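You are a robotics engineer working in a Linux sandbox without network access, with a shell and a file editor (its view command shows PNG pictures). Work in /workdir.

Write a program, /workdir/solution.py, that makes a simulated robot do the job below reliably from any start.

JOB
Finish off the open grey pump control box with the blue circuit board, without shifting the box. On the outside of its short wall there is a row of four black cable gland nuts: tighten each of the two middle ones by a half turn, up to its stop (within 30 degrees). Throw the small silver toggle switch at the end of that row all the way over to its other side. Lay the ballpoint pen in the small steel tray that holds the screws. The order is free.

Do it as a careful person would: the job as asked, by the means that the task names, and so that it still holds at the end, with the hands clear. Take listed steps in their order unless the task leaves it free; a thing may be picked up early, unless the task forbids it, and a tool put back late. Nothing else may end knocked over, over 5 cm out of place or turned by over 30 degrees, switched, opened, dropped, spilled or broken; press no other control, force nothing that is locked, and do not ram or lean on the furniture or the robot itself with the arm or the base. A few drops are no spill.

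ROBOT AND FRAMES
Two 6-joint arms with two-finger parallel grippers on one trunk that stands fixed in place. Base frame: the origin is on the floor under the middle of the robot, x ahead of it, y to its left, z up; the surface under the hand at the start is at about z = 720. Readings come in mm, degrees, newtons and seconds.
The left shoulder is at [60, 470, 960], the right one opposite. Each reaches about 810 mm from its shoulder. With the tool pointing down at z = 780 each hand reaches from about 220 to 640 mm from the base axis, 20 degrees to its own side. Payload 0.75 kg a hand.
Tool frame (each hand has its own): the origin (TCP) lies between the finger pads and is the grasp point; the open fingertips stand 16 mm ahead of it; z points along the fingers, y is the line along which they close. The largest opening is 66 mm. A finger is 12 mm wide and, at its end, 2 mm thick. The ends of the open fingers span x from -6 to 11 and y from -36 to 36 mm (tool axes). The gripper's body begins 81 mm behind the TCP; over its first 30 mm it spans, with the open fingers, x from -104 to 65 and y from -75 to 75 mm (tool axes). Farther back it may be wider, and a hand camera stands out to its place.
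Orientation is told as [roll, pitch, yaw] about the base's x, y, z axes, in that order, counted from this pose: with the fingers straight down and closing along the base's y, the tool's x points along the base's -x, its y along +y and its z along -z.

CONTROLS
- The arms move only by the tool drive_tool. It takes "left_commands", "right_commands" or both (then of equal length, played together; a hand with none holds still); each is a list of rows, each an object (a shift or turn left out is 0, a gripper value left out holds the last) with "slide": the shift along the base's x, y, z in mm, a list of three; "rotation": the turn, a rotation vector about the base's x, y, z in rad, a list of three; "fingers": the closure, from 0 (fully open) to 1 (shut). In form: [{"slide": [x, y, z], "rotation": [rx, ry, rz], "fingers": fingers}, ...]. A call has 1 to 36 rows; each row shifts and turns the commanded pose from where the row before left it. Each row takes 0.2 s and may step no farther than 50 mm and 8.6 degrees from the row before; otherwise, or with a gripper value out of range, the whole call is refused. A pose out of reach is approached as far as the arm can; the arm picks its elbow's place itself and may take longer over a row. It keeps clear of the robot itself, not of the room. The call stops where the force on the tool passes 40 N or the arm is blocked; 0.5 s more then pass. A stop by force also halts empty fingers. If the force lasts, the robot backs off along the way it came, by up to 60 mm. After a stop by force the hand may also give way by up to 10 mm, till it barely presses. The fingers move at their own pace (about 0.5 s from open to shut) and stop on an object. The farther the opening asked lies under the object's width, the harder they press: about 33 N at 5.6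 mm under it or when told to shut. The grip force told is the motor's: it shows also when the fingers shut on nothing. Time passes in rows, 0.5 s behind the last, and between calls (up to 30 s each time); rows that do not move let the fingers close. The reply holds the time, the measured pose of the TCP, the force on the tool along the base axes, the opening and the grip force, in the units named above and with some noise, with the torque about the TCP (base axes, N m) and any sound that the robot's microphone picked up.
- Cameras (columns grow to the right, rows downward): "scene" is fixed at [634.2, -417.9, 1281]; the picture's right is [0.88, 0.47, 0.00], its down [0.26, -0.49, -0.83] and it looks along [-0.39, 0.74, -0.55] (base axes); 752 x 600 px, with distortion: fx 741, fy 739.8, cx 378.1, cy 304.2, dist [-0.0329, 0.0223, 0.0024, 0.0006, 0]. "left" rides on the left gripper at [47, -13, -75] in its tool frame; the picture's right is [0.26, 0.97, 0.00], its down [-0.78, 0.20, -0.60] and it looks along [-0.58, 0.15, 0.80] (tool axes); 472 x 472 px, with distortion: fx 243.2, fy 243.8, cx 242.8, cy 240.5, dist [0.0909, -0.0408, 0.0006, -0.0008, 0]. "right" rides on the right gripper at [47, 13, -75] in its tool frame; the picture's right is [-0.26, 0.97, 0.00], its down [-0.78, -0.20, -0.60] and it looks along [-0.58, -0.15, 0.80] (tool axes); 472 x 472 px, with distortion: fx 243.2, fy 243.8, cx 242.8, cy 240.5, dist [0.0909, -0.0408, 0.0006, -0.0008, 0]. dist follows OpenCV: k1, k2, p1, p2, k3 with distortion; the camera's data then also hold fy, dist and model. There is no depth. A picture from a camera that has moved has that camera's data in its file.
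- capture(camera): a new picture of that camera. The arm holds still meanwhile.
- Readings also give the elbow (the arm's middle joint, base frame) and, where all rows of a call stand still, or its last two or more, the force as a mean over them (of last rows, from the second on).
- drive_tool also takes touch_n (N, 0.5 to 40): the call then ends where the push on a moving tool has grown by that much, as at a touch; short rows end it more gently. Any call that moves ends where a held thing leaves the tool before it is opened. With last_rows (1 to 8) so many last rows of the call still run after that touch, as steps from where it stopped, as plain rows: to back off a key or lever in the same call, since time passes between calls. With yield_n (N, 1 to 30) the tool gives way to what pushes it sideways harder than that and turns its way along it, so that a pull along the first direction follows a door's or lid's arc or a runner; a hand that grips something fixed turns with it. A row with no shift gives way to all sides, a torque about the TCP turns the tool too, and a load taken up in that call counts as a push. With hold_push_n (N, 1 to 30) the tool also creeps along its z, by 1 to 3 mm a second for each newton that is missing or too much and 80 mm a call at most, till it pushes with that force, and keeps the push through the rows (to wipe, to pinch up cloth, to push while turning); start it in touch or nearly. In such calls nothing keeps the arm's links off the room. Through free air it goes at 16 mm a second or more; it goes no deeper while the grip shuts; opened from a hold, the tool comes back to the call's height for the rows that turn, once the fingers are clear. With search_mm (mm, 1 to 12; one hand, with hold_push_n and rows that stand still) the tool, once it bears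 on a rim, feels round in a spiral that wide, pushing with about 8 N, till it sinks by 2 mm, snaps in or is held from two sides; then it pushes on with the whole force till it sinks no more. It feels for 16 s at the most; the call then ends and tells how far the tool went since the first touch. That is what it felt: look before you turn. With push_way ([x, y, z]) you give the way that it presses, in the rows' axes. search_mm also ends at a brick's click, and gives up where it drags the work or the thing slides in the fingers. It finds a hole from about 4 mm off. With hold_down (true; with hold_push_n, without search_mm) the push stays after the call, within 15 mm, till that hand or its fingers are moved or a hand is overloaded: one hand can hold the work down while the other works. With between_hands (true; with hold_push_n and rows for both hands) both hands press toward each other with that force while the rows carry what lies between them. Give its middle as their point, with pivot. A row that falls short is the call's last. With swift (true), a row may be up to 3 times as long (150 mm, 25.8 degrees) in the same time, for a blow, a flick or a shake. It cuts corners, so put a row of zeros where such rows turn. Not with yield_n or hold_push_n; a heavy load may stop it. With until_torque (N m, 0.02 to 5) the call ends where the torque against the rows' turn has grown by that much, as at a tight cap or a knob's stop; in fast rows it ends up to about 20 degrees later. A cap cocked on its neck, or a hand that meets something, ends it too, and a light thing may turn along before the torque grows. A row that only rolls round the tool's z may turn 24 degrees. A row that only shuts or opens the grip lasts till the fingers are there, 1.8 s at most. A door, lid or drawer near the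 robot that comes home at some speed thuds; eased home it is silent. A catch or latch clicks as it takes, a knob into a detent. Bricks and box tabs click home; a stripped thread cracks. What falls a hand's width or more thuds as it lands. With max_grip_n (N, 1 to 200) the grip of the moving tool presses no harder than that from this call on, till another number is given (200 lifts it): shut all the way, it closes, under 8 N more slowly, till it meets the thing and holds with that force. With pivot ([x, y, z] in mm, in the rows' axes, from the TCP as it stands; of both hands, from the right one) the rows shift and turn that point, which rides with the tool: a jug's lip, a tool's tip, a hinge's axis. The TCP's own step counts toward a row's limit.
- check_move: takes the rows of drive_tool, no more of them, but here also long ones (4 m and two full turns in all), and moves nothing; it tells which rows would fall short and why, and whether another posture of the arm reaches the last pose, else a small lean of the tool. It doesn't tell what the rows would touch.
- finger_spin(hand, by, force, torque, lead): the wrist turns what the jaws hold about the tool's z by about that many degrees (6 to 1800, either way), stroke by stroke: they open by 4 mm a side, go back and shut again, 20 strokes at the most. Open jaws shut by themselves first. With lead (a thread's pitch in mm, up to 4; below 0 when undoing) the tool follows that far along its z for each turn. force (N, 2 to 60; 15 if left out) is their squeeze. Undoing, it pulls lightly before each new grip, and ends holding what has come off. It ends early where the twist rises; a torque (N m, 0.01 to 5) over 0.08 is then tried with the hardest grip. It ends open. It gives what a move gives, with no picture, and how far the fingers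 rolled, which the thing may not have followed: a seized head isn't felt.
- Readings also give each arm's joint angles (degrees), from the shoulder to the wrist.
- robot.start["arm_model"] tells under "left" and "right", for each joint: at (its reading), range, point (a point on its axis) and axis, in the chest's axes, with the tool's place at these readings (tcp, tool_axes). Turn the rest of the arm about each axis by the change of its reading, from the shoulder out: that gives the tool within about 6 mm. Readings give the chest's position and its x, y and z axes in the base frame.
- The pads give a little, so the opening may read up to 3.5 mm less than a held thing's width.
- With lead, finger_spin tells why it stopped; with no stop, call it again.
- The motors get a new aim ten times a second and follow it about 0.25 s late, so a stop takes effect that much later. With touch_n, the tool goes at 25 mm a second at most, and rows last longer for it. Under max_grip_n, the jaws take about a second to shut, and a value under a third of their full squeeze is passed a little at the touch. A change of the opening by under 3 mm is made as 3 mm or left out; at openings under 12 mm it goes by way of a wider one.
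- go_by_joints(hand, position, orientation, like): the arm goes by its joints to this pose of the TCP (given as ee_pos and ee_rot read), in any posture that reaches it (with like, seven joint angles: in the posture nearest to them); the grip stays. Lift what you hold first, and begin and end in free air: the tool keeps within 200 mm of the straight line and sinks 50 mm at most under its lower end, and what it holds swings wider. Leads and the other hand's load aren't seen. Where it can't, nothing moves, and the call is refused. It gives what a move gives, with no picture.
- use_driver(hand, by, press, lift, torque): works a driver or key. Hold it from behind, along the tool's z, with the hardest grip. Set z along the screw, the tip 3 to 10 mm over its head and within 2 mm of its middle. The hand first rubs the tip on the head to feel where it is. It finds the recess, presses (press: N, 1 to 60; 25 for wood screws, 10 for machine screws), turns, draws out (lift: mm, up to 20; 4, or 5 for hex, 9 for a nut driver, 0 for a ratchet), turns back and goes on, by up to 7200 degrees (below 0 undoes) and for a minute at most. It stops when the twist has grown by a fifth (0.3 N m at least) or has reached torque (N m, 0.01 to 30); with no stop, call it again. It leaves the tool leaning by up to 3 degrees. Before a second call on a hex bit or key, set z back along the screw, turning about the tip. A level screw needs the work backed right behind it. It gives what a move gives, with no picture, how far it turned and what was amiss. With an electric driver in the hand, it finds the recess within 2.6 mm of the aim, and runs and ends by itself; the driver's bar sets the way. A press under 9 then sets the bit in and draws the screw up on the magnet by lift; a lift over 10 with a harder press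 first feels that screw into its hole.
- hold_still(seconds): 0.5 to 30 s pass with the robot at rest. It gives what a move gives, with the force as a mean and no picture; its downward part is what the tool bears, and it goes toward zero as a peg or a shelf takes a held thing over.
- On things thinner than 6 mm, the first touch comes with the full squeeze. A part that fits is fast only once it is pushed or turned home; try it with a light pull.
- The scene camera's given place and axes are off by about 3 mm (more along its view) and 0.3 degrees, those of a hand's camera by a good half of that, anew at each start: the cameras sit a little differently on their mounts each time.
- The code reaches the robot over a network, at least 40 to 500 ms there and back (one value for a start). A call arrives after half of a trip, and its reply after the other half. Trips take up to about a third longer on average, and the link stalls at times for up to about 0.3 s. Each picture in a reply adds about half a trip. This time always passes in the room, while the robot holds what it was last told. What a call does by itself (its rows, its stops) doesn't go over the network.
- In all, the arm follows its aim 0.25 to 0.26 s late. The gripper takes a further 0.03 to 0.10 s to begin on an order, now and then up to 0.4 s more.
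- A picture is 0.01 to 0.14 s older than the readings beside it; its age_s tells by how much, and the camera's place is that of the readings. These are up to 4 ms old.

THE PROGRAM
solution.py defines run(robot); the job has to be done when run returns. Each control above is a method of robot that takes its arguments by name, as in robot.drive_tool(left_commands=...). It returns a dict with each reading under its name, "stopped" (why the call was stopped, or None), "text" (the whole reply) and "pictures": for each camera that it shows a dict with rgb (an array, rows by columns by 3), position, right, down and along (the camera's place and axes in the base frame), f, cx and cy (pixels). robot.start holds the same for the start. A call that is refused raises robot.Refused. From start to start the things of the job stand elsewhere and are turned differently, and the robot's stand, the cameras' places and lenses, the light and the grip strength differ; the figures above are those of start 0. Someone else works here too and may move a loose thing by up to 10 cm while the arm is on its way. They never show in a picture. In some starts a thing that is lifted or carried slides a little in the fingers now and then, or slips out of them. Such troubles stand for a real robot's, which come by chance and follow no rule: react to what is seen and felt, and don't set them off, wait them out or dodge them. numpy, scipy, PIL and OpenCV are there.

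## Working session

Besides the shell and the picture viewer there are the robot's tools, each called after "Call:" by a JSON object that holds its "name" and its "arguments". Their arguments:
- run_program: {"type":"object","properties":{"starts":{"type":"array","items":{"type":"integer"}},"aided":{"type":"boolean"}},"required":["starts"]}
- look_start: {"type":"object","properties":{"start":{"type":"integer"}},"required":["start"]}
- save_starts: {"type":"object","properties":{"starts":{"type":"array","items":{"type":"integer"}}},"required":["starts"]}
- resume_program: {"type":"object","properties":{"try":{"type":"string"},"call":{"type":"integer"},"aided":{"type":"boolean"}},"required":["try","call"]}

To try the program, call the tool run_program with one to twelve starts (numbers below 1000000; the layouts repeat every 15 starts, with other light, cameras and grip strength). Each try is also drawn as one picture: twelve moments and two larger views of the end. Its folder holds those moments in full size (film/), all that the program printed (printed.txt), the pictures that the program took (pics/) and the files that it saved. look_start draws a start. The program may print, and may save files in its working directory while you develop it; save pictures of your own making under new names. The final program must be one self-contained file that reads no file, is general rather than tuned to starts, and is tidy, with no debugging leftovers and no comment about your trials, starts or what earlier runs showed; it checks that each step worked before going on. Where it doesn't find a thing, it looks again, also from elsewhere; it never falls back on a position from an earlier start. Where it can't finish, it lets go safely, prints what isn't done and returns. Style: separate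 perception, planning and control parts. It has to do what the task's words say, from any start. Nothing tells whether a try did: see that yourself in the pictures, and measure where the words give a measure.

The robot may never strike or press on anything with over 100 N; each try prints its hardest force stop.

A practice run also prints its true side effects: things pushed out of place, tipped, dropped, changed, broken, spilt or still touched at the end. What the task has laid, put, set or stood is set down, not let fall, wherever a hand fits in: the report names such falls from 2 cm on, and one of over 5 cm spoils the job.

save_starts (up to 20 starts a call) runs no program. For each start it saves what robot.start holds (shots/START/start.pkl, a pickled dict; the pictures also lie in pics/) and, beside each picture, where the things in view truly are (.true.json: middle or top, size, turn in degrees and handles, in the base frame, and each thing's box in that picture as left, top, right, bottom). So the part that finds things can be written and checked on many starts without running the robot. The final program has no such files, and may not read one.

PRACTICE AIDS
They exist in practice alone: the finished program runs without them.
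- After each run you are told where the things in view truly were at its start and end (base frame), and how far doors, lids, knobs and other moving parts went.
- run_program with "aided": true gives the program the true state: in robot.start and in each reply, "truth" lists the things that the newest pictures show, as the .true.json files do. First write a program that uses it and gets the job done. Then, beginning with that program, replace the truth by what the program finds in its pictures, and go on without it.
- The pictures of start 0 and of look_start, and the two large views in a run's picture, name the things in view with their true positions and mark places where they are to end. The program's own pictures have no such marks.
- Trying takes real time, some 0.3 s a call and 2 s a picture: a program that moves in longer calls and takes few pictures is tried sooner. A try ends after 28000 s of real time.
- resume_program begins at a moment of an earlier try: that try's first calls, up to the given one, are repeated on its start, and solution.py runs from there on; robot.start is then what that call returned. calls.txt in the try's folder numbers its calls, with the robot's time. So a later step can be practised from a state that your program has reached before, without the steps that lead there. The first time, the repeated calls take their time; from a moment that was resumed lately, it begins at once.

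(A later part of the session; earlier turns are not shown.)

```bash
cd /workdir; ls; wc -l src/*.py dev/*.py; cat build.sh; cat dev/hook.py
```

```text
all.pkl
build.sh
dev
gw.pkl
lib.py
pics
runs
shots
solution.py
src
start0
t1.py
t10.py
t11.py
t12.py
t13.py
t14.py
t15.py
t16.py
t17.py
t18.py
t19.py
t2.py
t20.py
t21.py
t3.py
t4.py
t5.py
t6.py
t7.py
t8.py
t9.py
tr.py
v
   211 src/a_geometry.py
   209 src/b_edges.py
   143 src/c_models.py
   103 src/d_things.py
   111 src/e_estimate.py
   175 src/f_planning.py
    96 src/g_penplan.py
   245 src/h_control.py
   251 src/j_job.py
    27 dev/arm0.py
    50 dev/base.py
    50 dev/hook.py
    13 dev/strokes.py
     9 dev/t30.py
    13 dev/t31.py
    12 dev/t32.py
     7 dev/t33.py
    12 dev/t34.py
    24 dev/t35.py
    21 dev/t36.py
     7 dev/t37.py
    12 dev/t38.py
     9 dev/t39.py
    23 dev/t40.py
   129 dev/trk.py
    29 dev/u2.py
    15 dev/util.py
    38 dev/x1.py
    26 dev/x2.py
    45 dev/x3.py
    16 dev/x4.py
    35 dev/x5.py
    11 dev/x6.py
  2177 total
#!/bin/bash
# usage: build.sh [replacement for the job's run()]
cd /workdir; cat src/*.py > lib.py; cat lib.py $1 > solution.py


# ---- development log ----
import pickle,sys,time
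np.set_printoptions(suppress=True,precision=1,linewidth=220)
_OUT=open('out.txt','w'); _LOG=[]; _T={}; _T0={}
def pr(*a): print(' '.join(' '.join(str(x) for x in a).split()),file=_OUT,flush=True)
def _truth(r):
    for t in r.get('truth',[]): _T[t['name']]=t; _T0.setdefault(t['name'],t)
def _ts():
    if not _T: return ''
    g=lambda n:_T.get(n,{}).get('now')
    d=[np.array(_T[n]['pivot'])-_T0[n]['pivot'] for n in ('solar gland nut',) if n in _T]
    pen=_T.get('ballpoint pen'); moved=pen and pen['centre']!=_T0['ballpoint pen']['centre']
    return '| %s %s %s %s'%(g('pump gland nut'),g('solar gland nut'),g('mode switch'),d[0].astype(int) if d else '')+(' pen %s %s %s'%(np.array(pen['centre']).astype(int),pen['yaw'],pen.get('foot_top_z')) if moved else '')
def _caller():
    f=sys._getframe(2); n=[]
    while f and len(n)<2:
        if f.f_code.co_name not in ('follow','swing','_d','_c'): n.append(f.f_code.co_name)
        f=f.f_back
    return '<'.join(n)
_drive0,_follow0,_cap0,_abs0,_na0=Arm._drive,Arm.follow,Rig.capture,Estimate.absorb,nut_angle
def follow(self,path,*a,**k): self.goal=path[-1]; return _follow0(self,path,*a,**k)
def _d(self,*a,**k):
    r=_drive0(self,*a,**k); R=self.rig.readings; _truth(R); E=self.rig.estimate
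    B=np.eye(4) if 'tray' in E.found else inverse(E.pose('box')); g=E.tool(self.hand,getattr(self,'goal',self.joints()))
    snd=[l for l in R['text'].split('\n') if 'sound' in l or 'hear' in l or 'short' in l]
    pr(self.hand[0],_caller(),apply(B,self.tips()),'miss',step_between(B@g,B@self.tool(),apply(B@g,TIPS))[:3],'w',self.opening(),_ts(),r or '',*snd); return r
def _c(self,name):
    class R:
        def capture(s,camera): r=rb.capture(camera=camera); _truth(r); return r
    rb=self.robot; self.robot=R()
    try: p=_cap0(self,name)
    finally: self.robot=rb
    d=dict(p.__dict__); d['rgb']=p.rgb.astype(np.uint8); del d['grey']; p.number=len(_LOG); E=self.estimate
    _LOG.append(dict(p=d,tag=_caller(),truth=dict(_T),state=E.state.copy(),cov=E.covariance.copy(),found=set(E.found),mounts=dict(E.mounts),fits={})); return p
def _a(self,p,thing,centre,m):
    pr('  look',p.number,p.name,thing,step_between(self.camera(p,thing),m.camera,centre),'sup',round(m.support,2),'strain',round(m.strain,1)); _LOG[p.number]['fits'][thing]=m.camera
    _abs0(self,p,thing,centre,m)
def nut_angle(p,cam,g):
    a=_na0(p,cam,g); pr('  angle',g.y,a); return a
_bm0=best_match
def best_match(p,model,c,e,sp):
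    m=_bm0(p,model,c,e,sp); pr('  match',getattr(p,'number',''),model.__name__,round(m.support,2),round(m.strain,1)); return m
Arm._drive,Arm.follow,Rig.capture,Estimate.absorb=_d,follow,_c,_a
_run0=run
def run(robot):
    _truth(robot.start); t=time.process_time()
    try: _run0(robot)
    finally: pr('cpu',round(time.process_time()-t)); pickle.dump((_LOG,{k:v for k,v in robot.start.items() if k!='pictures'}),open('log.pkl','wb'))
```

```bash
cd /workdir; cat src/a_geometry.py src/b_edges.py
```

```text
"""Finish the pump control box: tighten two gland nuts, throw the toggle, put the pen away.

Parts of this file:
  geometry    poses, arm kinematics and the shapes of the hand and of the things
  perception  outlines fitted to pictures, and a filter that merges them
  planning    choice of hand, views and grips by reach and clearance
  control     moves that allow for joint friction, and moves guided by the hand camera
  job         the three steps, each with its checks

Lengths are in mm.  Angles are in degrees.  A pose is a 4 x 4 matrix.
"""
import copy
import functools
import itertools
from collections import namedtuple

import cv2
import numpy as np
from scipy.ndimage import gaussian_filter1d, map_coordinates, median_filter, uniform_filter1d
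from scipy.spatial.transform import Rotation


class StepFailed(Exception):
    """A step of the job cannot be finished."""


class NotSeen(StepFailed):
    """A closer look does not show a thing where it was thought to be."""

    def __init__(self, thing):
        super().__init__(f"the {thing} is not seen where it should be")
        self.thing = thing


# ======================================================================================
# Geometry
# ======================================================================================

X_AXIS, Y_AXIS, Z_AXIS = np.eye(3)
HANDS = ("left", "right")
BENCH_Z = 720.0


def unit(v):
    v = np.asarray(v, float)
    return v / (np.linalg.norm(v, axis=-1, keepdims=True) + 1e-12)


def wrap(angle, period=360.0):
    return (angle + period / 2) % period - period / 2


def shift(vector):
    pose = np.eye(4)
    pose[:3, 3] = vector
    return pose


def turn(rotation_vector):
    pose = np.eye(4)
    pose[:3, :3] = cv2.Rodrigues(np.radians(rotation_vector, dtype=float))[0]
    return pose


def inverse(pose):
    result = np.eye(4)
    result[:3, :3] = pose[:3, :3].T
    result[:3, 3] = -pose[:3, 3] @ pose[:3, :3]
    return result


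def apply(pose, points):
    return np.asarray(points, float) @ pose[:3, :3].T + pose[:3, 3]


def nudged(pose, step, centre):
    """The pose turned by step[3:] about centre, then shifted by step[:3]."""
    return shift(centre + step[:3]) @ turn(step[3:]) @ shift(-centre) @ pose


def step_between(pose, other, centre):
    """The step with which nudged() takes pose to other."""
    motion = other @ inverse(pose)
    return np.r_[apply(motion, centre) - centre,
                 Rotation.from_matrix(motion[:3, :3]).as_rotvec(degrees=True)]


def poses_between(start, end, centre, count):
    """Even steps from one pose to another, with the point centre on a straight line."""
    step = step_between(start, end, centre)
    return [nudged(start, step * (k + 1) / count, centre) for k in range(count)]


class Kinematics:
    """A six-joint arm with a spherical wrist; its sizes come from the robot's arm model."""

    def __init__(self, start, hand):
        model = start["arm_model"][hand]
        chest = np.array(start["chest position"])
        at, points = np.delete(model["at"], 2), np.delete(model["point"], 2, 0) + chest
        self.limits = np.delete(model["range"], 2, 0)
        self.sense = np.sign(model["axis"][0][2])
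        self.shoulder = points[1]
        self.upper = np.linalg.norm(points[2] - points[1])
        self.fore = np.linalg.norm(points[4] - points[2])
        self.hand = np.linalg.norm(model["tcp"] + chest - points[4])
        self.crank = np.degrees(np.arccos((points[2] - points[1])[2] / self.upper)) - at[1]

    def _frames(self, q):
        links = (shift(self.shoulder) @ turn(Z_AXIS * self.sense * q[0]),
                 turn(Y_AXIS * (q[1] + self.crank)),
                 shift(Z_AXIS * self.upper) @ turn(Y_AXIS * (q[2] - self.crank)),
                 shift(Z_AXIS * self.fore) @ turn(Z_AXIS * self.sense * q[3]),
                 turn(Y_AXIS * q[4]),
                 turn(Z_AXIS * self.sense * q[5]) @ shift(Z_AXIS * self.hand))
        return np.array(list(itertools.accumulate(links, np.matmul)))

    def tool(self, q):
        return self._frames(q)[-1]

    def joints(self, tool):
        """Joint angles for a tool pose, elbow up; None beyond the arm's length."""
        wrist = tool[:3, 3] - tool[:3, 2] * self.hand - self.shoulder
        cosine = (wrist @ wrist - self.upper ** 2 - self.fore ** 2) / (2 * self.upper * self.fore)
        if abs(cosine) >= 1:
            return None
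        bend, heading = np.arccos(cosine), np.arctan2(wrist[1], wrist[0])
        lean = (np.arctan2(np.hypot(*wrist[:2]), wrist[2])
                - np.arctan2(self.fore * np.sin(bend), self.upper + self.fore * cosine))
        forearm = turn(Z_AXIS * np.degrees(heading)) @ turn(Y_AXIS * np.degrees(lean + bend))
        m = forearm[:3, :3].T @ tool[:3, :3]
        q = np.degrees([self.sense * heading, lean, bend,
                        self.sense * np.arctan2(m[1, 2], m[0, 2]),
                        np.arccos(np.clip(m[2, 2], -1, 1)),
                        self.sense * np.arctan2(m[2, 1], -m[2, 0])])
        return q + [0, -self.crank, self.crank, 0, 0, 0]

    def jacobian(self, q, point=np.zeros(3)):
        """Shift of a point of the tool, and turn of the tool, per degree of each joint."""
        frames = self._frames(q)
        axes = frames[range(6), :3, [2, 1, 1, 2, 1, 2]]
        axes[[0, 3, 5]] *= self.sense
        return np.c_[np.radians(np.cross(axes, apply(frames[-1], point) - frames[:, :3, 3])), axes].T

    def freedom(self, q):
        """Degrees left to the nearest joint limit, straight elbow or straight wrist."""
        if q is None:
            return -np.inf
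        return min(np.min(q - self.limits[:, 0]), np.min(self.limits[:, 1] - q),
                   q[2] - self.crank - 16, q[4] - 8)


# The hand, in the tool frame.  A finger is a wedge that widens from its tip backwards.
FULL_OPENING = 66.0
TIPS = np.array([3.4, 0.0, 16.15])
HAND_BLOCKS = (((-28, 28), (-75, 75), (-103, -81)),     # finger rail
               ((-108, -35), (-22, 22), (-135, -95)),   # bracket
               ((30, 65), (-28, 28), (-100, -72)),      # camera
               ((-40, 40), (-40, 40), (-240, -105)))    # wrist
PLATFORM = ((-400, 175), (-650, 650), (775, 835))       # the robot's top plate, in the base frame


def finger_section(side, opening, back):
    """The four corners of a finger's cross-section, so far back from its tip."""
    return np.array([[x, side * (opening / 2 + y), TIPS[2] - back]
                     for x in (-1.46 - 0.356 * back, 8.23 + 0.206 * back)
                     for y in (0.097 * back, 2.83 + 0.413 * back)])


# The box.  Origin: on the gland wall, on the axis of the largest gland; x into the box, z up.
# stop_angle tells where a flat of the nut faces at its stop, clockwise from the top.
Gland = namedtuple("Gland", "name y flange_radius flats hex_end length nose_radius stop_angle")
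GLANDS = (Gland("first gland nut", -30.9, 11.1, 17.2, 17.4, 23.7, 6.5, None),
          Gland("large middle gland nut", 0.0, 19.15, 31.0, 22.4, 32.1, 10.6, 21.0),
          Gland("small middle gland nut", 35.8, 15.0, 24.0, 19.5, 27.0, 8.7, 8.0),
          Gland("last gland nut", 60.6, 10.8, 16.6, 17.0, 22.4, 5.7, None))
FLANGE_THICKNESS, HEX_START = 4.3, 8.4
GLAND_HEIGHT = 47.0
RIM_Z, RIM_X, RIM_Y, RIM_WIDTH = 31.4, (-1.85, 278.2), (-64.5, 114.5), 5.35
BOSS_RADIUS, BOSS_HOLE_RADIUS = 11.0, 2.3
TOGGLE_PIVOT = np.array([-10.5, 78.7, 11.0])
TOGGLE_LENGTH, TOGGLE_RADIUS, TOGGLE_THROW, TOGGLE_BUSH_RADIUS = 22.0, 2.7, 25.0, 9.0
UP, DOWN = 1, -1


def gland_slices(gland):
    """Discs that enclose a gland: from and to how far out of the wall, and how wide."""
    dome = np.linspace(gland.hex_end, gland.length, 4)
    radii = gland.nose_radius + (gland.flats / 2 - gland.nose_radius) * np.array([1.0, 0.9, 0.6])
    return [(0, FLANGE_THICKNESS, gland.flange_radius), (HEX_START, gland.hex_end, 0.577 * gland.flats),
            *zip(dome, dome[1:], radii)]


def toggle_lever(position):
    """The lever's pose when thrown UP or DOWN; it runs from the pivot along its z."""
    return shift(TOGGLE_PIVOT) @ turn(Y_AXIS * (position * TOGGLE_THROW - 90))



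# The tray.  Origin: in the middle of its rim; y along its long sides, x towards the screws' heads.
TRAY_HALF_SIZE, TRAY_CORNER_RADIUS, TRAY_HEIGHT, TRAY_SHEET = np.array([45.0, 55.0]), 13.0, 16.0, 1.5
SCREW_SHANKS = ((-18, 7), (-42, 42), (-16, -8))
SCREW_HEADS = ((7, 18), (-42, 42), (-16, -3))

# The pen.  Origin: in the middle of its axis; x from the point to the button.
PEN_RADIUS = 5.0
PEN_PROFILE = np.array([(-69, 0.8), (-55, 4.3), (-45, 5.0), (-21, 4.8), (30, 4.8), (55, 4.0),
                        (61, 2.4), (69, 2.2)])
PEN_GRIP_END = -21.0   # where the black grip meets the silver barrel

HEIGHTS = {"box": BENCH_Z + GLAND_HEIGHT, "tray": BENCH_Z + TRAY_HEIGHT, "pen": BENCH_Z + PEN_RADIUS}

# ======================================================================================
# Perception: outlines in pictures
# ======================================================================================

# Points on the edges of a model, the edges' directions there, and for each point whether the
# picture is known to grow brighter towards the edge's left.
Outline = namedtuple("Outline", "points tangents signed")
Match = namedtuple("Match", "camera information support strain")


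def joined(outlines):
    return Outline(*(np.concatenate(part) for part in zip(*outlines)))


def subset(outline, keep):
    return Outline(*(part[keep] for part in outline))


def straight_edge(start, end, count, signed=True):
    return Outline(np.linspace(start, end, count),
                   np.tile(unit(np.subtract(end, start)), (count, 1)), np.full(count, signed))


def arc(centre, radius, first, last, count):
    """A level, round edge between two angles."""
    angles = np.radians(np.linspace(first, last, count))
    spokes = np.c_[np.cos(angles), np.sin(angles), np.zeros(count)]
    return Outline(centre + radius * spokes, np.sign(last - first) * np.cross(Z_AXIS, spokes),
                   np.ones(count, bool))


class Picture:
    """A picture with its lens; one from a hand also keeps the arm's joints and opening."""

    def __init__(self, name, data, joints=None, opening=None):
        self.name, self.joints, self.opening = name, joints, opening
        self.rgb = np.asarray(data["rgb"], np.float32)
        self.grey = self.rgb.mean(2)
        self.size = np.array(self.grey.shape[::-1])
        self.focal = np.array([data["f"], data.get("fy", data["f"])])
        self.middle = np.array([data["cx"], data["cy"]])
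        self.distortion = np.array(data.get("dist", np.zeros(5)), float)
        self.told_pose = shift(data["position"])
        self.told_pose[:3, :3] = Rotation.from_matrix(
            np.column_stack([data["right"], data["down"], data["along"]])).as_matrix()
        self.covered = np.zeros(self.grey.shape, np.uint8)

    def by_warmth(self, brightness_share):
        """The same picture with a grey in which wood is light and steel is dark, in sun or shade."""
        result = copy.copy(self)
        warmth = (self.rgb[..., 0] + 12) / (self.rgb[..., 2] + 12)
        result.grey = 100 * warmth ** 2 * ((self.rgb.mean(2) + 12) / 100) ** brightness_share
        return result

    def project(self, camera, points):
        local = apply(inverse(camera), points)
        depth = np.maximum(local[..., 2], 1.0)
        x, y = local[..., 0] / depth, local[..., 1] / depth
        k1, k2, p1, p2, k3 = self.distortion
        r2 = np.minimum(x * x + y * y, 2.0)
        gain = 1 + r2 * (k1 + r2 * (k2 + r2 * k3)) + 2 * np.clip(p1 * y + p2 * x, -0.01, 0.01)
        return np.stack([x * gain + p2 * r2, y * gain + p1 * r2], -1) * self.focal + self.middle

    def ray(self, camera, pixel):
        flat = ((pixel - self.middle) / self.focal).reshape(1, 1, 2)
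        flat = cv2.undistortPoints(flat, np.eye(3), self.distortion).ravel()
        return unit(camera[:3, :3] @ np.r_[flat, 1.0])

    def shows(self, pixels):
        inside = np.all((pixels > 3) & (pixels < self.size - 4), axis=-1)
        at = np.clip(pixels, 0, self.size - 1).round().astype(int)
        return inside & (self.covered[at[..., 1], at[..., 0]] == 0)

    def cover(self, camera, corners):
        """Leave out what a convex body hides."""
        hull = cv2.convexHull(self.project(camera, corners).round().astype(np.int32))
        cv2.fillConvexPoly(self.covered, hull, 1)
        cv2.polylines(self.covered, [hull], True, 1, 7)

    def cover_fingers(self, mount):
        self.covered[:] = 0
        for side in (-1, 1):
            sections = [finger_section(side, self.opening, back) for back in (0, 25, 55, 62, 76)]
            self.cover(mount, np.vstack(sections[:3]))
            self.cover(mount, np.vstack(sections[2:] + [sections[3] + [6, 0, 0],
                                                        sections[4] + [8, 0, 0]]))

    def brightness(self, pixels):
        return map_coordinates(self.grey, [pixels[..., 1], pixels[..., 0]], order=1, mode="nearest")

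    def edge_frames(self, camera, outline):
        """Where the outline's points lie in the picture, and the edges' normals there."""
        pixels = self.project(camera, outline.points)
        along = unit(self.project(camera, outline.points + 0.1 * outline.tangents) - pixels)
        return pixels, np.c_[along[:, 1], -along[:, 0]]

    def find_edges(self, camera, outline, reach):
        """The nearest clear edge across each point of the outline: place, normal and weight."""
        pixels, normals = self.edge_frames(camera, outline)
        steps = np.arange(-reach - 1, reach + 1.01, 0.25)
        across = pixels[:, None] + normals[:, None] * steps[:, None]
        along = np.c_[-normals[:, 1], normals[:, 0]][:, None]
        profile = np.mean([self.brightness(across + k * along) for k in (-1, 0, 1)], axis=0)
        slope = 4 * gaussian_filter1d(profile, 3, axis=1, order=1, mode="nearest")
        slope = np.where(outline.signed[:, None], slope, np.abs(slope))
        peak = (slope >= np.roll(slope, 1, 1)) & (slope >= np.roll(slope, -1, 1))
        peak[:, :3] = peak[:, -3:] = False
        contrast = peak * slope / (gaussian_filter1d(profile, 4, axis=1) + 10)
        best = np.argmax(np.minimum(contrast, 0.12) * np.exp(-0.5 * (steps / reach) ** 2), axis=1)
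        weight = np.clip((contrast[np.arange(len(best)), best] - 0.02) / 0.05, 0, 1)
        found = pixels + normals * steps[best, None]
        return found, normals, weight * self.shows(pixels) * self.shows(found)


def fit_outline(picture, model, centre, expected, spread, guess, reaches):
    """Move the camera, in the model's frame, until the model's outline lies on edges.

    expected and spread are the camera's pose and its covariance (of a step about centre) as
    known without this picture; guess is the pose to begin with.
    """
    stiffness = np.linalg.inv(spread)
    step = step_between(expected, guess, centre)
    for reach in reaches:
        outline = model(picture, nudged(expected, step, centre))
        found, normals, weight = picture.find_edges(nudged(expected, step, centre), outline, reach)

        def misses(trial):
            pixels = picture.project(nudged(expected, trial, centre), outline.points)
            return np.sum((pixels - found) * normals, axis=1)

        for _ in range(3):
            miss = misses(step)
            slopes = np.column_stack([misses(step + 0.01 * e) - miss for e in np.eye(6)]) / 0.01
            trust = 0.4 * weight / (1 + (miss / max(0.6, reach / 3)) ** 2)
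            information = slopes.T @ (slopes * trust[:, None])
            step = step - np.linalg.solve(information + stiffness,
                                          slopes.T @ (trust * miss) + stiffness @ step)
    camera = nudged(expected, step, centre)
    shown = picture.shows(picture.project(camera, outline.points)).sum()
    support = np.sum(weight * np.exp(-0.5 * misses(step) ** 2)) / max(shown, 0.4 * len(weight))
    return Match(camera, information, support, step @ stiffness @ step)


def likely_cameras(picture, model, centre, expected, spread, count):
    """Coarse search over the camera's aim, roll and distance: the best few poses."""
    sight = centre - expected[:3, 3]
    distance, way = np.linalg.norm(sight), unit(sight)
    scale = picture.focal[0] / distance
    span = int(np.clip(1.6 * scale * np.sqrt(np.linalg.eigvalsh(spread[:3, :3])[-1]), 5, 50))
    rolls = int(min(3 * np.sqrt(way @ spread[3:, 3:] @ way) / 2, 7))
    depths = int(min(3 * np.sqrt(way @ spread[:3, :3] @ way) / distance / 0.035, 7))

    down, right = np.gradient(cv2.GaussianBlur(np.log(picture.grey + 10), (0, 0), 2))
    usable = (1 - cv2.dilate(picture.covered, np.ones((5, 5)))) / (np.hypot(right, down) + 0.03)
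    right, down = (np.pad(g * usable, 4 * span) for g in (right, down))
    outline = model(picture, expected)
    outline = subset(outline, np.flatnonzero(outline.signed)[::max(1, outline.signed.sum() // 110)])

    ranked = []
    for roll, depth in itertools.product(range(-rolls, rolls + 1), range(-depths, depths + 1)):
        camera = nudged(expected, np.r_[0.035 * depth * sight, 2 * roll * way], centre)
        pixels, normals = picture.edge_frames(camera, outline)
        votes = np.zeros((2 * span + 1, 2 * span + 1), np.float32)
        for (u, v), (nu, nv) in zip(pixels.round().astype(int) + 2 * span, normals):
            if 0 <= u < picture.size[0] + 4 * span and 0 <= v < picture.size[1] + 4 * span:
                window = np.s_[v:v + 4 * span + 1:2, u:u + 4 * span + 1:2]
                votes += right[window] * nu + down[window] * nv
        _, score, _, place = cv2.minMaxLoc(votes)
        ranked.append((score, camera, 2 * (np.array(place) - span)))
    ranked.sort(key=lambda entry: -entry[0])
    cameras = []
    for _, camera, offset in ranked[:count]:
        seen = picture.ray(camera, picture.project(camera, centre) + offset)
        cameras.append(nudged(camera, np.r_[0, 0, 0, np.degrees(np.cross(seen, way))], camera[:3, 3]))
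    return cameras



BENCH_CELL = 2.0
BENCH_GRID = np.stack(np.meshgrid(np.arange(120, 900, BENCH_CELL), np.arange(-560, 560, BENCH_CELL),
                                  indexing="ij"), axis=-1)


def search_bench(picture, camera, outline, height, yaws, count):
    """Slide and turn a flat outline over the bench; score, x, y and yaw of the best few places."""
    pixels = picture.project(camera, np.insert(BENCH_GRID, 2, height + outline.points[:, 2].mean(), -1))
    slopes = np.gradient(cv2.GaussianBlur(np.log(picture.brightness(pixels) + 10), (0, 0), 0.8))
    usable = cv2.erode(picture.shows(pixels).astype(np.float32), np.ones((5, 5)))
    slopes = [slope * usable / (np.hypot(*slopes) + 0.05) for slope in slopes]
    reach = int(np.hypot(*outline.points.T[:2]).max() / BENCH_CELL) + 2

    scores, turns = np.zeros(usable.shape, np.float32), np.zeros(usable.shape)
    for yaw in yaws:
        pose = turn(Z_AXIS * yaw)
        cells = (apply(pose, outline.points)[:, :2] / BENCH_CELL).round().astype(int) + reach
        stencil = np.zeros((2 * reach + 1, 2 * reach + 1, 2), np.float32)
        np.add.at(stencil, tuple(cells.T), apply(pose, np.cross(Z_AXIS, outline.tangents))[:, :2])
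        votes = sum(cv2.filter2D(slope, -1, stencil[..., k] / len(cells), borderType=cv2.BORDER_CONSTANT)
                    for k, slope in enumerate(slopes))
        turns[votes > scores] = yaw
        scores = np.maximum(scores, votes)

    places = []
    for _ in range(count):
        cell = np.unravel_index(scores.argmax(), scores.shape)
        places.append((scores[cell], *BENCH_GRID[cell], turns[cell]))
        scores[np.linalg.norm(BENCH_GRID - BENCH_GRID[cell], axis=-1) < 40] = 0
    return places
```

```bash
cd /workdir; cat src/c_models.py src/d_things.py
```

```text
# ======================================================================================
# Perception: the fingers and the box
# ======================================================================================

GLAND_ROW = np.array([-12.0, 20.0, 0.0])


def finger_outline(picture, _camera):
    edges = []
    for side in (-1, 1):
        def corner(back, index):
            return finger_section(side, picture.opening, back)[index]

        for start, end, count in ((corner(0, 0) + 2 * X_AXIS, corner(0, 2) - 2 * X_AXIS, 12),
                                  (corner(50, 0), corner(3, 0), 28),
                                  (corner(2, 3), corner(24, 3), 24)):
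            edges.append(straight_edge(*(start, end)[::side], count))
    return joined(edges)


def ring(gland, out, radius, angles):
    """Points round a gland's axis, so far out from the wall; angles run clockwise from the top."""
    angles = np.radians(angles)
    return np.c_[np.full(len(angles), -out), gland.y - radius * np.sin(angles), radius * np.cos(angles)]


@functools.lru_cache(maxsize=None)
def gland_bodies(gland):
    """Flange, nut and dome as convex sets of corners; the nut, which turns, is taken as round."""
    sixths, circle = np.arange(0, 360, 60), np.arange(0, 360, 10)
    radius = gland.flats / 2
    bends = np.radians(np.linspace(0, 90, 6))
    return [np.vstack([ring(gland, out, gland.flange_radius, sixths) for out in (0, FLANGE_THICKNESS)]),
            np.vstack([ring(gland, out, 1.04 * radius, circle) for out in (HEX_START, gland.hex_end)]),
            np.vstack([ring(gland, gland.hex_end + (gland.length - gland.hex_end) * np.sin(bend),
                            gland.nose_radius + (radius - 0.4 - gland.nose_radius) * np.cos(bend),
                            circle) for bend in bends])]


def silhouettes(picture, camera, groups):
    """For groups of convex bodies, the part of each body's silhouette that stands free."""
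    bodies = [(number, body) for number, group in enumerate(groups) for body in group]
    hulls = []
    for _, body in bodies:
        pixels = picture.project(camera, body)
        order = cv2.convexHull(pixels.astype(np.float32), returnPoints=False).ravel()
        sides = np.roll(pixels[order], -1, 0) - pixels[order]
        hulls.append((body[order], pixels[order], sides, unit(np.c_[sides[:, 1], -sides[:, 0]])))
    outlines = []
    for own, (corners, pixels, sides, _) in enumerate(hulls):
        lengths = np.linalg.norm(sides, axis=1)
        marks = np.r_[0, np.cumsum(lengths)]
        stops = np.arange(1, marks[-1], max(2.5, marks[-1] / 200))
        k = np.searchsorted(marks, stops) - 1
        part = ((stops - marks[k]) / lengths[k])[:, None]
        places, free = pixels[k] + sides[k] * part, np.ones(len(k), bool)
        for other, (_, rim, _, normals) in enumerate(hulls):
            if other != own:
                gap = 0 if bodies[other][0] == bodies[own][0] else 2.5
                free &= np.max(places @ normals.T - np.sum(rim * normals, axis=1), axis=1) > gap
        runs = (np.roll(corners, -1, 0) - corners)[k]
        outlines.append(subset(Outline(corners[k] + runs * part, unit(runs), np.ones(len(k), bool)), free))
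    return outlines


def in_sight(eye, points, glands):
    """Which of the points none of these glands hides from the eye."""
    free = np.ones(points.shape[:-1], bool)
    for gland in glands:
        for start, end, radius in gland_slices(gland):
            for out in (start, end):
                part = (-out - eye[0]) / (points[..., 0] - eye[0])
                passing = eye + (points - eye) * part[..., None]
                free &= (part > 1) | (np.hypot(passing[..., 1] - gland.y, passing[..., 2]) > radius + 1)
    return free


def wall_outline(eye):
    """The edges of the box's shell that the glands do not hide from the eye."""
    top = RIM_X[0] + (RIM_WIDTH if eye[2] > RIM_Z else 0)
    edges = [straight_edge([3.8, 95, -29.7], [3.8, -45, -29.7], 36),
             straight_edge([top, -40, RIM_Z], [top, 90, RIM_Z], 36)]
    if eye[2] > RIM_Z + 10:
        edges.append(straight_edge([RIM_X[1], -45, RIM_Z], [RIM_X[1], 95, RIM_Z], 20, False))
        edges += [straight_edge([20, y, RIM_Z], [255, y, RIM_Z], 15, False) for y in RIM_Y]
    outline = joined(edges)
    return subset(outline, in_sight(eye, outline.points, GLANDS))


def box_outline(picture, camera):
    groups = [gland_bodies(gland) for gland in GLANDS]
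    return joined(silhouettes(picture, camera, groups) + [wall_outline(camera[:3, 3])])


def nut_angle(picture, camera, gland):
    """The direction of a nut's flats, modulo 60, or None if the picture does not tell.

    Each flat is even in brightness and in ribbing, so the right angle explains most of the
    variation round the nut.
    """
    eye = camera[:3, 3]
    around = np.degrees(np.arctan2(gland.y - eye[1], eye[2])) + np.arange(-62, 62, 0.5)
    outs = np.linspace(HEX_START + 2.5, gland.hex_end - 3.5, 8)
    others = [other for other in GLANDS if other != gland]
    band = np.array([ring(gland, out, 0.53 * gland.flats, around) for out in outs])
    seen = np.all(in_sight(eye, band, others) & picture.shows(picture.project(camera, band)), axis=0)
    if seen.sum() < 130 or np.hypot(eye[1] - gland.y, eye[2]) < -0.4 * (eye[0] + HEX_START):
        return None
    angles, costs = np.arange(60), []
    for angle in angles:
        off_flat = wrap(around - angle, 60)
        radii = gland.flats / 2 / np.cos(np.radians(off_flat))
        surface = np.array([ring(gland, out, radii, around) for out in outs])
        profile = np.median(np.log(picture.brightness(picture.project(camera, surface)) + 5), axis=0)
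        level = median_filter(uniform_filter1d(profile, 5), 21)
        ribbing = median_filter(np.abs(profile - uniform_filter1d(profile, 11)), 31)
        features = np.c_[level, 5 * ribbing][seen]
        flats = np.round((around - angle)[seen] / 60)
        costs.append(sum(np.abs(features[flats == k] - np.median(features[flats == k], axis=0)).sum()
                         for k in np.unique(flats)))
    best = np.argmin(costs)
    rival = np.min(np.array(costs)[np.abs(wrap(angles - best, 60)) >= 12])
    return best if costs[best] < 0.8 * rival else None


LEVER_POSITIONS = np.linspace(1.2 * DOWN, 1.2 * UP, 25)


def lever_evidence(picture, camera):
    """For each of LEVER_POSITIONS, how clearly the picture shows both long edges of the lever."""
    lengths = np.linspace(6, TOGGLE_LENGTH - 4, 14)[:, None]
    radii = np.interp(lengths, [0, TOGGLE_LENGTH - 4], [0.6 * TOGGLE_RADIUS, TOGGLE_RADIUS])
    evidence = []
    for position in LEVER_POSITIONS:
        axis = toggle_lever(position)[:3, 2]
        across = unit(np.cross(axis, TOGGLE_PIVOT - camera[:3, 3]))
        middles = TOGGLE_PIVOT + lengths * axis + np.linspace(-1.2, 1.2, 9)[:, None, None] * across
        inner, outer = (np.log(10 + picture.brightness(picture.project(
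            camera, [middles + side * (radii + margin) * across for side in (-1, 1)])))
            for margin in (-0.7, 0.7))
        evidence.append(np.sqrt(np.minimum(np.abs(inner - outer), 0.3).mean(2).prod(0)).max())
    return np.array(evidence)


# ======================================================================================
# Perception: things on the bench
# ======================================================================================

def rim_outline(_picture=None, _camera=None):
    """The bright rim of the box round its gland end, with the bosses in the corners."""
    edges = []
    for side, y in zip((-1, 1), RIM_Y):
        boss = np.array([RIM_X[0] + BOSS_RADIUS, y - side * BOSS_RADIUS, RIM_Z])
        facing = side * 135
        edges += [arc(boss, BOSS_RADIUS - 0.5, facing - 45, facing + 45, 8),
                  arc(boss, BOSS_RADIUS - 1, facing + 125, facing + 235, 12),
                  arc(boss, BOSS_HOLE_RADIUS, 360, 30, 12)]
        for inset, sense in ((0, -side), (RIM_WIDTH, side)):
            ends = [[x, y - side * inset, RIM_Z] for x in (boss[0] + BOSS_RADIUS, 110)]
            edges.append(straight_edge(*ends[::sense], 18))
    for inset, sense in ((0, -1), (RIM_WIDTH, 1)):
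        ends = [[RIM_X[0] + inset, y, RIM_Z] for y in np.add(RIM_Y, [2 * BOSS_RADIUS, -2 * BOSS_RADIUS])]
        edges.append(straight_edge(*ends[::sense], 30))
    return joined(edges)


def tray_outline(_picture=None, _camera=None):
    """The rim of the tray, which is colder in colour than the wood round it."""
    corners = [arc(np.r_[(TRAY_HALF_SIZE - TRAY_CORNER_RADIUS) * signs, 0], TRAY_CORNER_RADIUS,
                   90 - 90 * k, -90 * k, 9)
               for k, signs in enumerate(((1, 1), (1, -1), (-1, -1), (-1, 1)))]
    return joined(corners + [straight_edge(one.points[-1], other.points[0], 24)
                             for one, other in zip(corners, corners[1:] + corners[:1])])


def pen_outline(_picture=None, camera=shift(500 * Z_AXIS)):
    """The pen's dark flanks as seen from the camera, its two ends, and the end of its grip."""
    towards = unit(camera[:3, 3] * [0, 1, 1])
    left = np.cross(towards, X_AXIS)
    edges = []
    for side in (-1, 1):
        flank = [x * X_AXIS + side * radius * left for x, radius in PEN_PROFILE[::side]]
        edges += [straight_edge(a + 0.1 * (b - a), b - 0.1 * (b - a), int(np.linalg.norm(b - a) / 2.5) + 1)
                  for a, b in zip(flank, flank[1:])]
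    for middle, half, count in ((PEN_GRIP_END * X_AXIS + PEN_RADIUS * towards, 2.5, 6),
                                (PEN_PROFILE[-1, 0] * X_AXIS, 1.2, 4), (PEN_PROFILE[0, 0] * X_AXIS, -0.4, 2)):
        edges.append(straight_edge(middle + half * left, middle - half * left, count))
    return joined(edges)


def pen_likeness(picture, camera, x, y, yaw):
    """How much a grey streak looks like the pen: ends on the wood, a black grip, a light barrel.

    Gives the score with the x, y and yaw near by at which it is highest.
    """
    along, across = np.meshgrid(np.arange(-110.0, 111), np.arange(-19.0, 20))
    body = np.clip(np.interp(along, *PEN_PROFILE.T, -9, -9) + 1.5 - np.abs(across), 0, 2)
    shading = body * np.where(along < PEN_GRIP_END, 1, np.abs(across) / 8 - 0.3)

    def correlation(patch, template):
        relief = np.median(patch[np.abs(across[:, 0]) > 8], axis=0) - patch
        return cv2.matchTemplate(relief, template[3:-3, 20:-20].astype(np.float32), cv2.TM_CCOEFF_NORMED)

    pose = shift([x, y, HEIGHTS["pen"]]) @ turn(Z_AXIS * yaw)
    pixels = picture.project(camera, apply(pose, np.stack([along, across, 0 * along], axis=-1)))
    patch = np.log(12 + cv2.remap(picture.rgb, pixels.astype(np.float32), None, cv2.INTER_LINEAR))
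    warmth, light = patch[..., 0] - patch[..., 2], patch.mean(2)
    _, score, _, (column, row) = cv2.minMaxLoc(correlation(warmth, body) + correlation(light, shading))
    axis = np.s_[row + 14:row + 19, column:column + 181]
    step = np.median(light[axis].max(0)[75:135]) - np.median(light[axis].max(0)[38:66])
    blueness = max(0, -0.05 - np.median(warmth[axis][:, 30:150]))
    score = (score * np.clip(0.5 + step, 0, 1) - 3 * blueness) * picture.shows(pixels[axis]).mean()
    return score, *apply(pose, [column - 20, row - 3, 0])[:2], yaw


def heads_side(picture, camera):
    """1 if the screws' heads lie towards the tray's x, else -1; they are warmer in colour."""
    warmth = picture.by_warmth(0)
    levels = []
    for side in (-1, 1):
        x, y = np.meshgrid(side * np.arange(8.0, 18), np.arange(-42.0, 43))
        levels.append(np.log(warmth.brightness(picture.project(camera, np.stack([x, y, 0 * x - 8], -1)))).mean())
    return 1 if levels[1] > levels[0] else -1


# How a thing is matched: its outline, the point that matters most, the grey in which its edges
# show best, and the least support that counts as seeing it.
Model = namedtuple("Model", "outline centre prepare least_support")
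MODELS = {"box": Model(box_outline, GLAND_ROW, lambda picture: picture, 0.3),
          "tray": Model(tray_outline, np.zeros(3), lambda picture: picture.by_warmth(0), 0.3),
          "pen": Model(pen_outline, np.zeros(3), lambda picture: picture.by_warmth(0.6), 0.3)}


def candidates(thing, picture, camera):
    """Likely places (score, x, y, yaw) of a thing in a picture, the best first."""
    height = HEIGHTS[thing]
    if thing == "box":
        places, least = search_bench(picture, camera, rim_outline(), height, np.arange(-90, 91, 2.5), 3), 0.3
    elif thing == "tray":
        places, least = search_bench(picture.by_warmth(0), camera, tray_outline(), height, range(0, 180, 4), 3), 0.4
    else:
        streaks = search_bench(picture.by_warmth(0), camera, pen_outline(), height, range(0, 180, 3), 60)
        places, least = [pen_likeness(picture, camera, x, y, yaw + flip)
                         for _, x, y, yaw in streaks for flip in (0, 180)], 0.85
    return sorted((place for place in places if place[0] > least), reverse=True)[:3]
```

```bash
cd /workdir; cat src/e_estimate.py src/f_planning.py
```

```text
# ======================================================================================
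# Perception: one estimate of the arms' errors and the things' places
# ======================================================================================

class Estimate:
    """A Kalman filter over the arms' reading errors, the scene camera and the things.

    Per arm it keeps six joint offsets and a small free error of the tool; per thing x, y, z
    and yaw.  Each fitted outline ties a camera to a thing.
    """

    ARM_SPREAD = [1.0, 1.5, 2.0, 3.0, 3.0, 3.0, 1.5, 1.5, 1.5, 0.4, 0.4, 0.4]

    def __init__(self, kinematics):
        self.kinematics = kinematics
        self.slots = {"left": np.arange(0, 12), "right": np.arange(12, 24), "scene": np.arange(24, 30),
                      "box": np.arange(30, 34), "tray": np.arange(34, 38), "pen": np.arange(38, 42)}
        self.state = np.zeros(42)
        self.covariance = np.diag(np.square(self.ARM_SPREAD * 2 + [4, 4, 4, 0.4, 0.4, 0.4] + [1] * 12))
        self.found = set()
        self.mounts = {}
        self.last_joints = {}

    def place(self, thing, values, spread):
        """Start afresh with a thing's place."""
        slots = self.slots[thing]
        self.found.add(thing)
        self.state[slots] = values
        self.covariance[slots, :] = self.covariance[:, slots] = 0
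        self.covariance[slots, slots] = np.square(spread)

    def loosen(self, name, spread):
        self.covariance[self.slots[name], self.slots[name]] += np.square(spread)

    def note_posture(self, hand, joints):
        """An arm's errors drift as its posture changes."""
        travel = np.linalg.norm(joints - self.last_joints.get(hand, joints))
        self.last_joints[hand] = joints
        drift = np.sqrt(0.02 + travel / 60)
        self.loosen(hand, np.r_[drift * np.array([0.1, 0.1, 0.15, 0.6, 0.5, 0.5]),
                                np.full(3, 0.4 + 0.6 * drift), np.full(3, 0.1)])

    def pose(self, thing, state=None):
        values = (self.state if state is None else state)[self.slots[thing]]
        return shift(values[:3]) @ turn(Z_AXIS * values[3])

    def tool(self, hand, joints, state=None):
        """Where the tool truly is when the joints read so."""
        errors = (self.state if state is None else state)[self.slots[hand]]
        tool = self.kinematics[hand].tool(joints + errors[:6])
        return nudged(tool, errors[6:], tool[:3, 3])

    def joints(self, hand, tool):
        """What the joints must read for the tool truly to be there; None if out of reach."""
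        errors = self.state[self.slots[hand]]
        joints = self.kinematics[hand].joints(nudged(tool, -errors[6:], tool[:3, 3]))
        return None if joints is None else joints - errors[:6]

    def camera(self, picture, thing=None, state=None):
        """The pose of a picture's camera, in the base frame or in that of a thing."""
        state = self.state if state is None else state
        if picture.name == "scene":
            camera = nudged(picture.told_pose, state[self.slots["scene"]], picture.told_pose[:3, 3])
        else:
            camera = self.tool(picture.name, picture.joints, state) @ self.mounts[picture.name]
        return camera if thing is None else inverse(self.pose(thing, state)) @ camera

    def _slopes(self, picture, thing, centre, state):
        camera = self.camera(picture, thing, state)
        slopes = np.zeros((6, len(state)))
        for slot in np.r_[self.slots[picture.name], self.slots[thing]]:
            trial = state.copy()
            trial[slot] += 0.01
            slopes[:, slot] = step_between(camera, self.camera(picture, thing, trial), centre) / 0.01
        return camera, slopes

    def expect(self, picture, thing, centre):
        """The camera's pose in the thing's frame, with its covariance."""
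        camera, slopes = self._slopes(picture, thing, centre, self.state)
        return camera, slopes @ self.covariance @ slopes.T

    def absorb(self, picture, thing, centre, match):
        """Take over a match that was fitted against expect()."""
        state = self.state
        for _ in range(4):
            camera, slopes = self._slopes(picture, thing, centre, state)
            spread = slopes @ self.covariance @ slopes.T
            gain = self.covariance @ slopes.T @ np.linalg.inv(spread)
            state = self.state + gain @ (step_between(camera, match.camera, centre)
                                         + slopes @ (state - self.state))
        remaining = np.linalg.inv(np.linalg.inv(spread) + match.information)
        self.covariance = self.covariance - gain @ (spread - remaining) @ gain.T
        self.covariance = (self.covariance + self.covariance.T) / 2
        self.state = state


def best_match(picture, model, centre, expected, spread):
    """Fit from the expected pose and from the likeliest others; keep the best supported."""
    guesses = [expected] + likely_cameras(picture, model, centre, expected, spread, 5)
    matches = [fit_outline(picture, model, centre, expected, spread, guess, (5, 3, 2, 2))
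               for guess in guesses]
    return max(matches, key=lambda match: match.support - 0.002 * match.strain)


def find_mount(picture, told_tool):
    """How the hand camera sits on the tool, from the outline of the open fingers."""
    told = inverse(told_tool) @ picture.told_pose
    spread = np.diag(np.square([2.5, 2.5, 2.5, 0.3, 0.3, 0.3]))
    return best_match(picture, finger_outline, TIPS, told, spread)



# ======================================================================================
# Planning
# ======================================================================================

CLUTTER_HEIGHT = 16.0   # of the flat things on the bench, which the hand's body must pass over
JOINT_RESERVE = 2.0
SIDE_ROLL = {"left": 90, "right": -90}   # fingers one above the other, camera on the arm's own side

Strokes = namedtuple("Strokes", "merit gland attitude first last")
Push = namedtuple("Push", "merit start end")


def attitude(heading, dip, roll):
    """A tool that points along heading and dips by dip; with roll 0 its camera is underneath."""
    return turn(Z_AXIS * heading) @ turn(Y_AXIS * (90 + dip)) @ turn(Z_AXIS * roll)


@functools.lru_cache(maxsize=None)
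def hand_points(opening):
    """Points on the fingers and on the hand's body, in the tool frame."""
    corners = np.array([finger_section(side, opening, back)[[0, 1, 3, 2]]
                        for side in (-1, 1) for back in (*range(0, 30, 2), 35, 45, 55)])
    fingers = np.linspace(corners, np.roll(corners, 1, axis=1), 4, endpoint=False).reshape(-1, 3)
    body = [point for block in HAND_BLOCKS
            for point in itertools.product(*(np.linspace(*span, 3) for span in block))]
    return fingers, np.array(body)


def _outside(excess):
    return (np.linalg.norm(np.maximum(excess, 0), axis=-1) + np.minimum(excess.max(-1), 0)).min()


def gap_to_block(points, block):
    low, high = np.transpose(block)
    return _outside(np.maximum(low - points, points - high))


def gap_to_rod(points, pose, discs):
    """Distance to discs (from, to, radius) on a pose's z axis."""
    local = apply(inverse(pose), points)
    along, radial = local[:, 2:], np.hypot(local[:, :1], local[:, 1:2])
    start, end, radius = np.transpose(discs)
    return _outside(np.stack([np.maximum(start - along, along - end), radial - radius], axis=-1))


def gap_to_lever(points, position):
    return gap_to_rod(points, toggle_lever(position), [(0, TOGGLE_LENGTH - 1, TOGGLE_RADIUS)])


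def nut_grip(gland, upright, angle):
    """The tool, in the box's frame, on the flat that faces angle (clockwise from the top).

    Only the roll differs from the upright attitude, so the hand drives the nut like a
    universal joint while the rest of the arm stands still.
    """
    pointing = upright[:3, 2]
    across = unit(np.cross(turn(X_AXIS * angle)[:3, 2], pointing))
    across *= np.sign(across @ upright[:3, 0])
    out = HEX_START + 1.6 + (gland.flats / 2 + 0.7) * np.hypot(*pointing[1:])
    pose = shift([-out, gland.y, 0])
    pose[:3, :3] = np.column_stack([across, np.cross(pointing, across), pointing])
    return pose @ shift(-TIPS)


def nut_opening(gland):
    return 1.3 * gland.flats + 9


class Planner:
    """Chooses poses and routes that an arm reaches and that keep the hand off the things."""

    def __init__(self, estimate):
        self.estimate = estimate

    def freedom(self, hand, tool):
        return self.estimate.kinematics[hand].freedom(self.estimate.joints(hand, tool))

    def clearance(self, tool, opening, touched=None):
        """The hand's least distance from everything but the thing it is meant to touch."""
        fingers, body = (apply(tool, points) for points in hand_points(round(opening)))
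        points = np.vstack([fingers, body])
        gaps = [body[:, 2].min() - BENCH_Z - CLUTTER_HEIGHT, gap_to_block(points, PLATFORM)]
        if touched != "bench":
            gaps.append(fingers[:, 2].min() - BENCH_Z)
        if "box" in self.estimate.found:
            points = apply(inverse(self.estimate.pose("box")), points)
            gaps.append(gap_to_block(points, ((0, RIM_X[1]), RIM_Y, (-GLAND_HEIGHT, RIM_Z))))
            gaps.append(gap_to_rod(points, toggle_lever(0), [(TOGGLE_PIVOT[0], 0, TOGGLE_BUSH_RADIUS)]))
            gaps += [gap_to_rod(points, shift(Y_AXIS * gland.y) @ turn(Y_AXIS * -90), gland_slices(gland))
                     for gland in GLANDS if gland != touched]
            if touched != "toggle":
                gaps += [gap_to_lever(points, position) for position in (UP, DOWN)]
        return min(gaps)

    def route(self, hand, start, tool, opening):
        """Postures between which the arm can swing safely, the last of them at the tool pose."""
        estimate = self.estimate
        here = estimate.tool(hand, start)
        room = min(40, *(0.8 * self.clearance(end, opening) - 1 for end in (here, tool)))
        for lifts in ((0, 0), (0, 50), (50, 0), (50, 50), (0, 110), (110, 0), (110, 110), (180, 180)):
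            stations = [shift(Z_AXIS * lift) @ end for lift, end in zip(lifts, (here, tool)) if lift]
            if any(self.freedom(hand, station) < JOINT_RESERVE / 2 for station in stations + [tool]):
                continue
            postures = [estimate.joints(hand, station) for station in stations + [tool]]
            if all(self.clearance(estimate.tool(hand, joints), opening) >= room
                   for a, b in zip([start] + postures, postures) for joints in np.linspace(a, b, 25)):
                return postures
        raise StepFailed(f"the {hand} arm has no clear way")

    def wall_view(self, hand, point, distance, dip, aside):
        """A tool pose that points at a point of the gland wall, about so far from the arm's side."""
        box, views, wanted = self.estimate.pose("box"), [], -aside * np.sign(SIDE_ROLL[hand])
        for heading in range(-60, 61, 5):
            tool = box @ shift(point) @ attitude(heading, dip, SIDE_ROLL[hand]) @ shift(-distance * Z_AXIS)
            freedom = self.freedom(hand, tool)
            if freedom > 2 * JOINT_RESERVE and self.clearance(tool, FULL_OPENING) > 12:
                views.append((3 * min(freedom, 12) + 0.2 * freedom - abs(heading - wanted), tool))
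        if not views:
            raise StepFailed(f"the {hand} hand gets no view of the gland wall")
        return max(views, key=lambda view: view[0])[1]

    def strokes(self, hand, gland):
        """The attitude and range of roll in which the hand can turn a nut; None if there is none."""
        box, best = self.estimate.pose("box"), None

        def usable(upright, angle):
            tool = box @ nut_grip(gland, upright, angle)
            return (self.freedom(hand, tool) > JOINT_RESERVE
                    and min(self.clearance(tool, opening, gland)
                            for opening in (gland.flats + 2, nut_opening(gland))) > 2.5)

        for heading, dip in itertools.product(sorted(range(-36, 37, 2), key=abs), (28, 31)):
            slant = abs(heading) + 0.7 * (dip - 28)
            upright = attitude(heading, dip, SIDE_ROLL[hand])
            middle = 0.3 * heading
            if (best and best.merit >= 64 + 12 - slant) or not usable(upright, middle):
                continue
            ends = []
            for step in (-2, 2):
                angle = middle
                while abs(angle + step) <= 42 and usable(upright, angle + step):
                    angle += step
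                ends.append(angle)
            freedom = min(self.freedom(hand, box @ nut_grip(gland, upright, angle)) for angle in ends)
            merit = min(ends[1] - ends[0], 64) + 2 * min(freedom, 6) - slant
            if ends[1] - ends[0] >= 30 and (best is None or merit > best.merit):
                half = min(33, (ends[1] - ends[0]) / 2)
                middle = np.clip(heading / 2, ends[0] + half, ends[1] - half)
                best = Strokes(merit, gland, upright, middle - half, middle + half)
        return best

    def toggle_push(self, hand, position):
        """An upright stroke of the shut fingers that throws the lever out of its position."""
        box, best = self.estimate.pose("box"), None
        contact = apply(toggle_lever(position), Z_AXIS * (TOGGLE_LENGTH - 3))
        for heading, dip in itertools.product(sorted(range(-70, 71, 5), key=abs), (28, 36, 44)):
            slant = 0.5 * abs(heading) + 0.7 * (dip - 28)
            if best and best.merit >= 16 - slant:
                continue
            level = shift(contact) @ attitude(heading, dip, SIDE_ROLL[hand]) @ shift(5 * Z_AXIS - TIPS)
            if self.freedom(hand, box @ level) < JOINT_RESERVE:
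                continue
            path = [shift(Z_AXIS * position * height) @ level for height in np.arange(22, -22, -0.5)]
            fingers = [apply(tool, hand_points(0)[0]) for tool in path]
            first = next(k for k, points in enumerate(fingers) if gap_to_lever(points, position) < 6)
            last = next(k for k, points in enumerate(fingers) if gap_to_lever(points, -position) < 0)
            tools = [box @ tool for tool in path[first:last + 8:4]]
            freedom = min(self.freedom(hand, tool) for tool in tools)
            if freedom > JOINT_RESERVE and min(self.clearance(tool, 0, "toggle") for tool in tools) > 2.5:
                merit = 2 * min(freedom, 8) - slant
                if best is None or merit > best.merit:
                    best = Push(merit, path[first], path[last])
        return best
```

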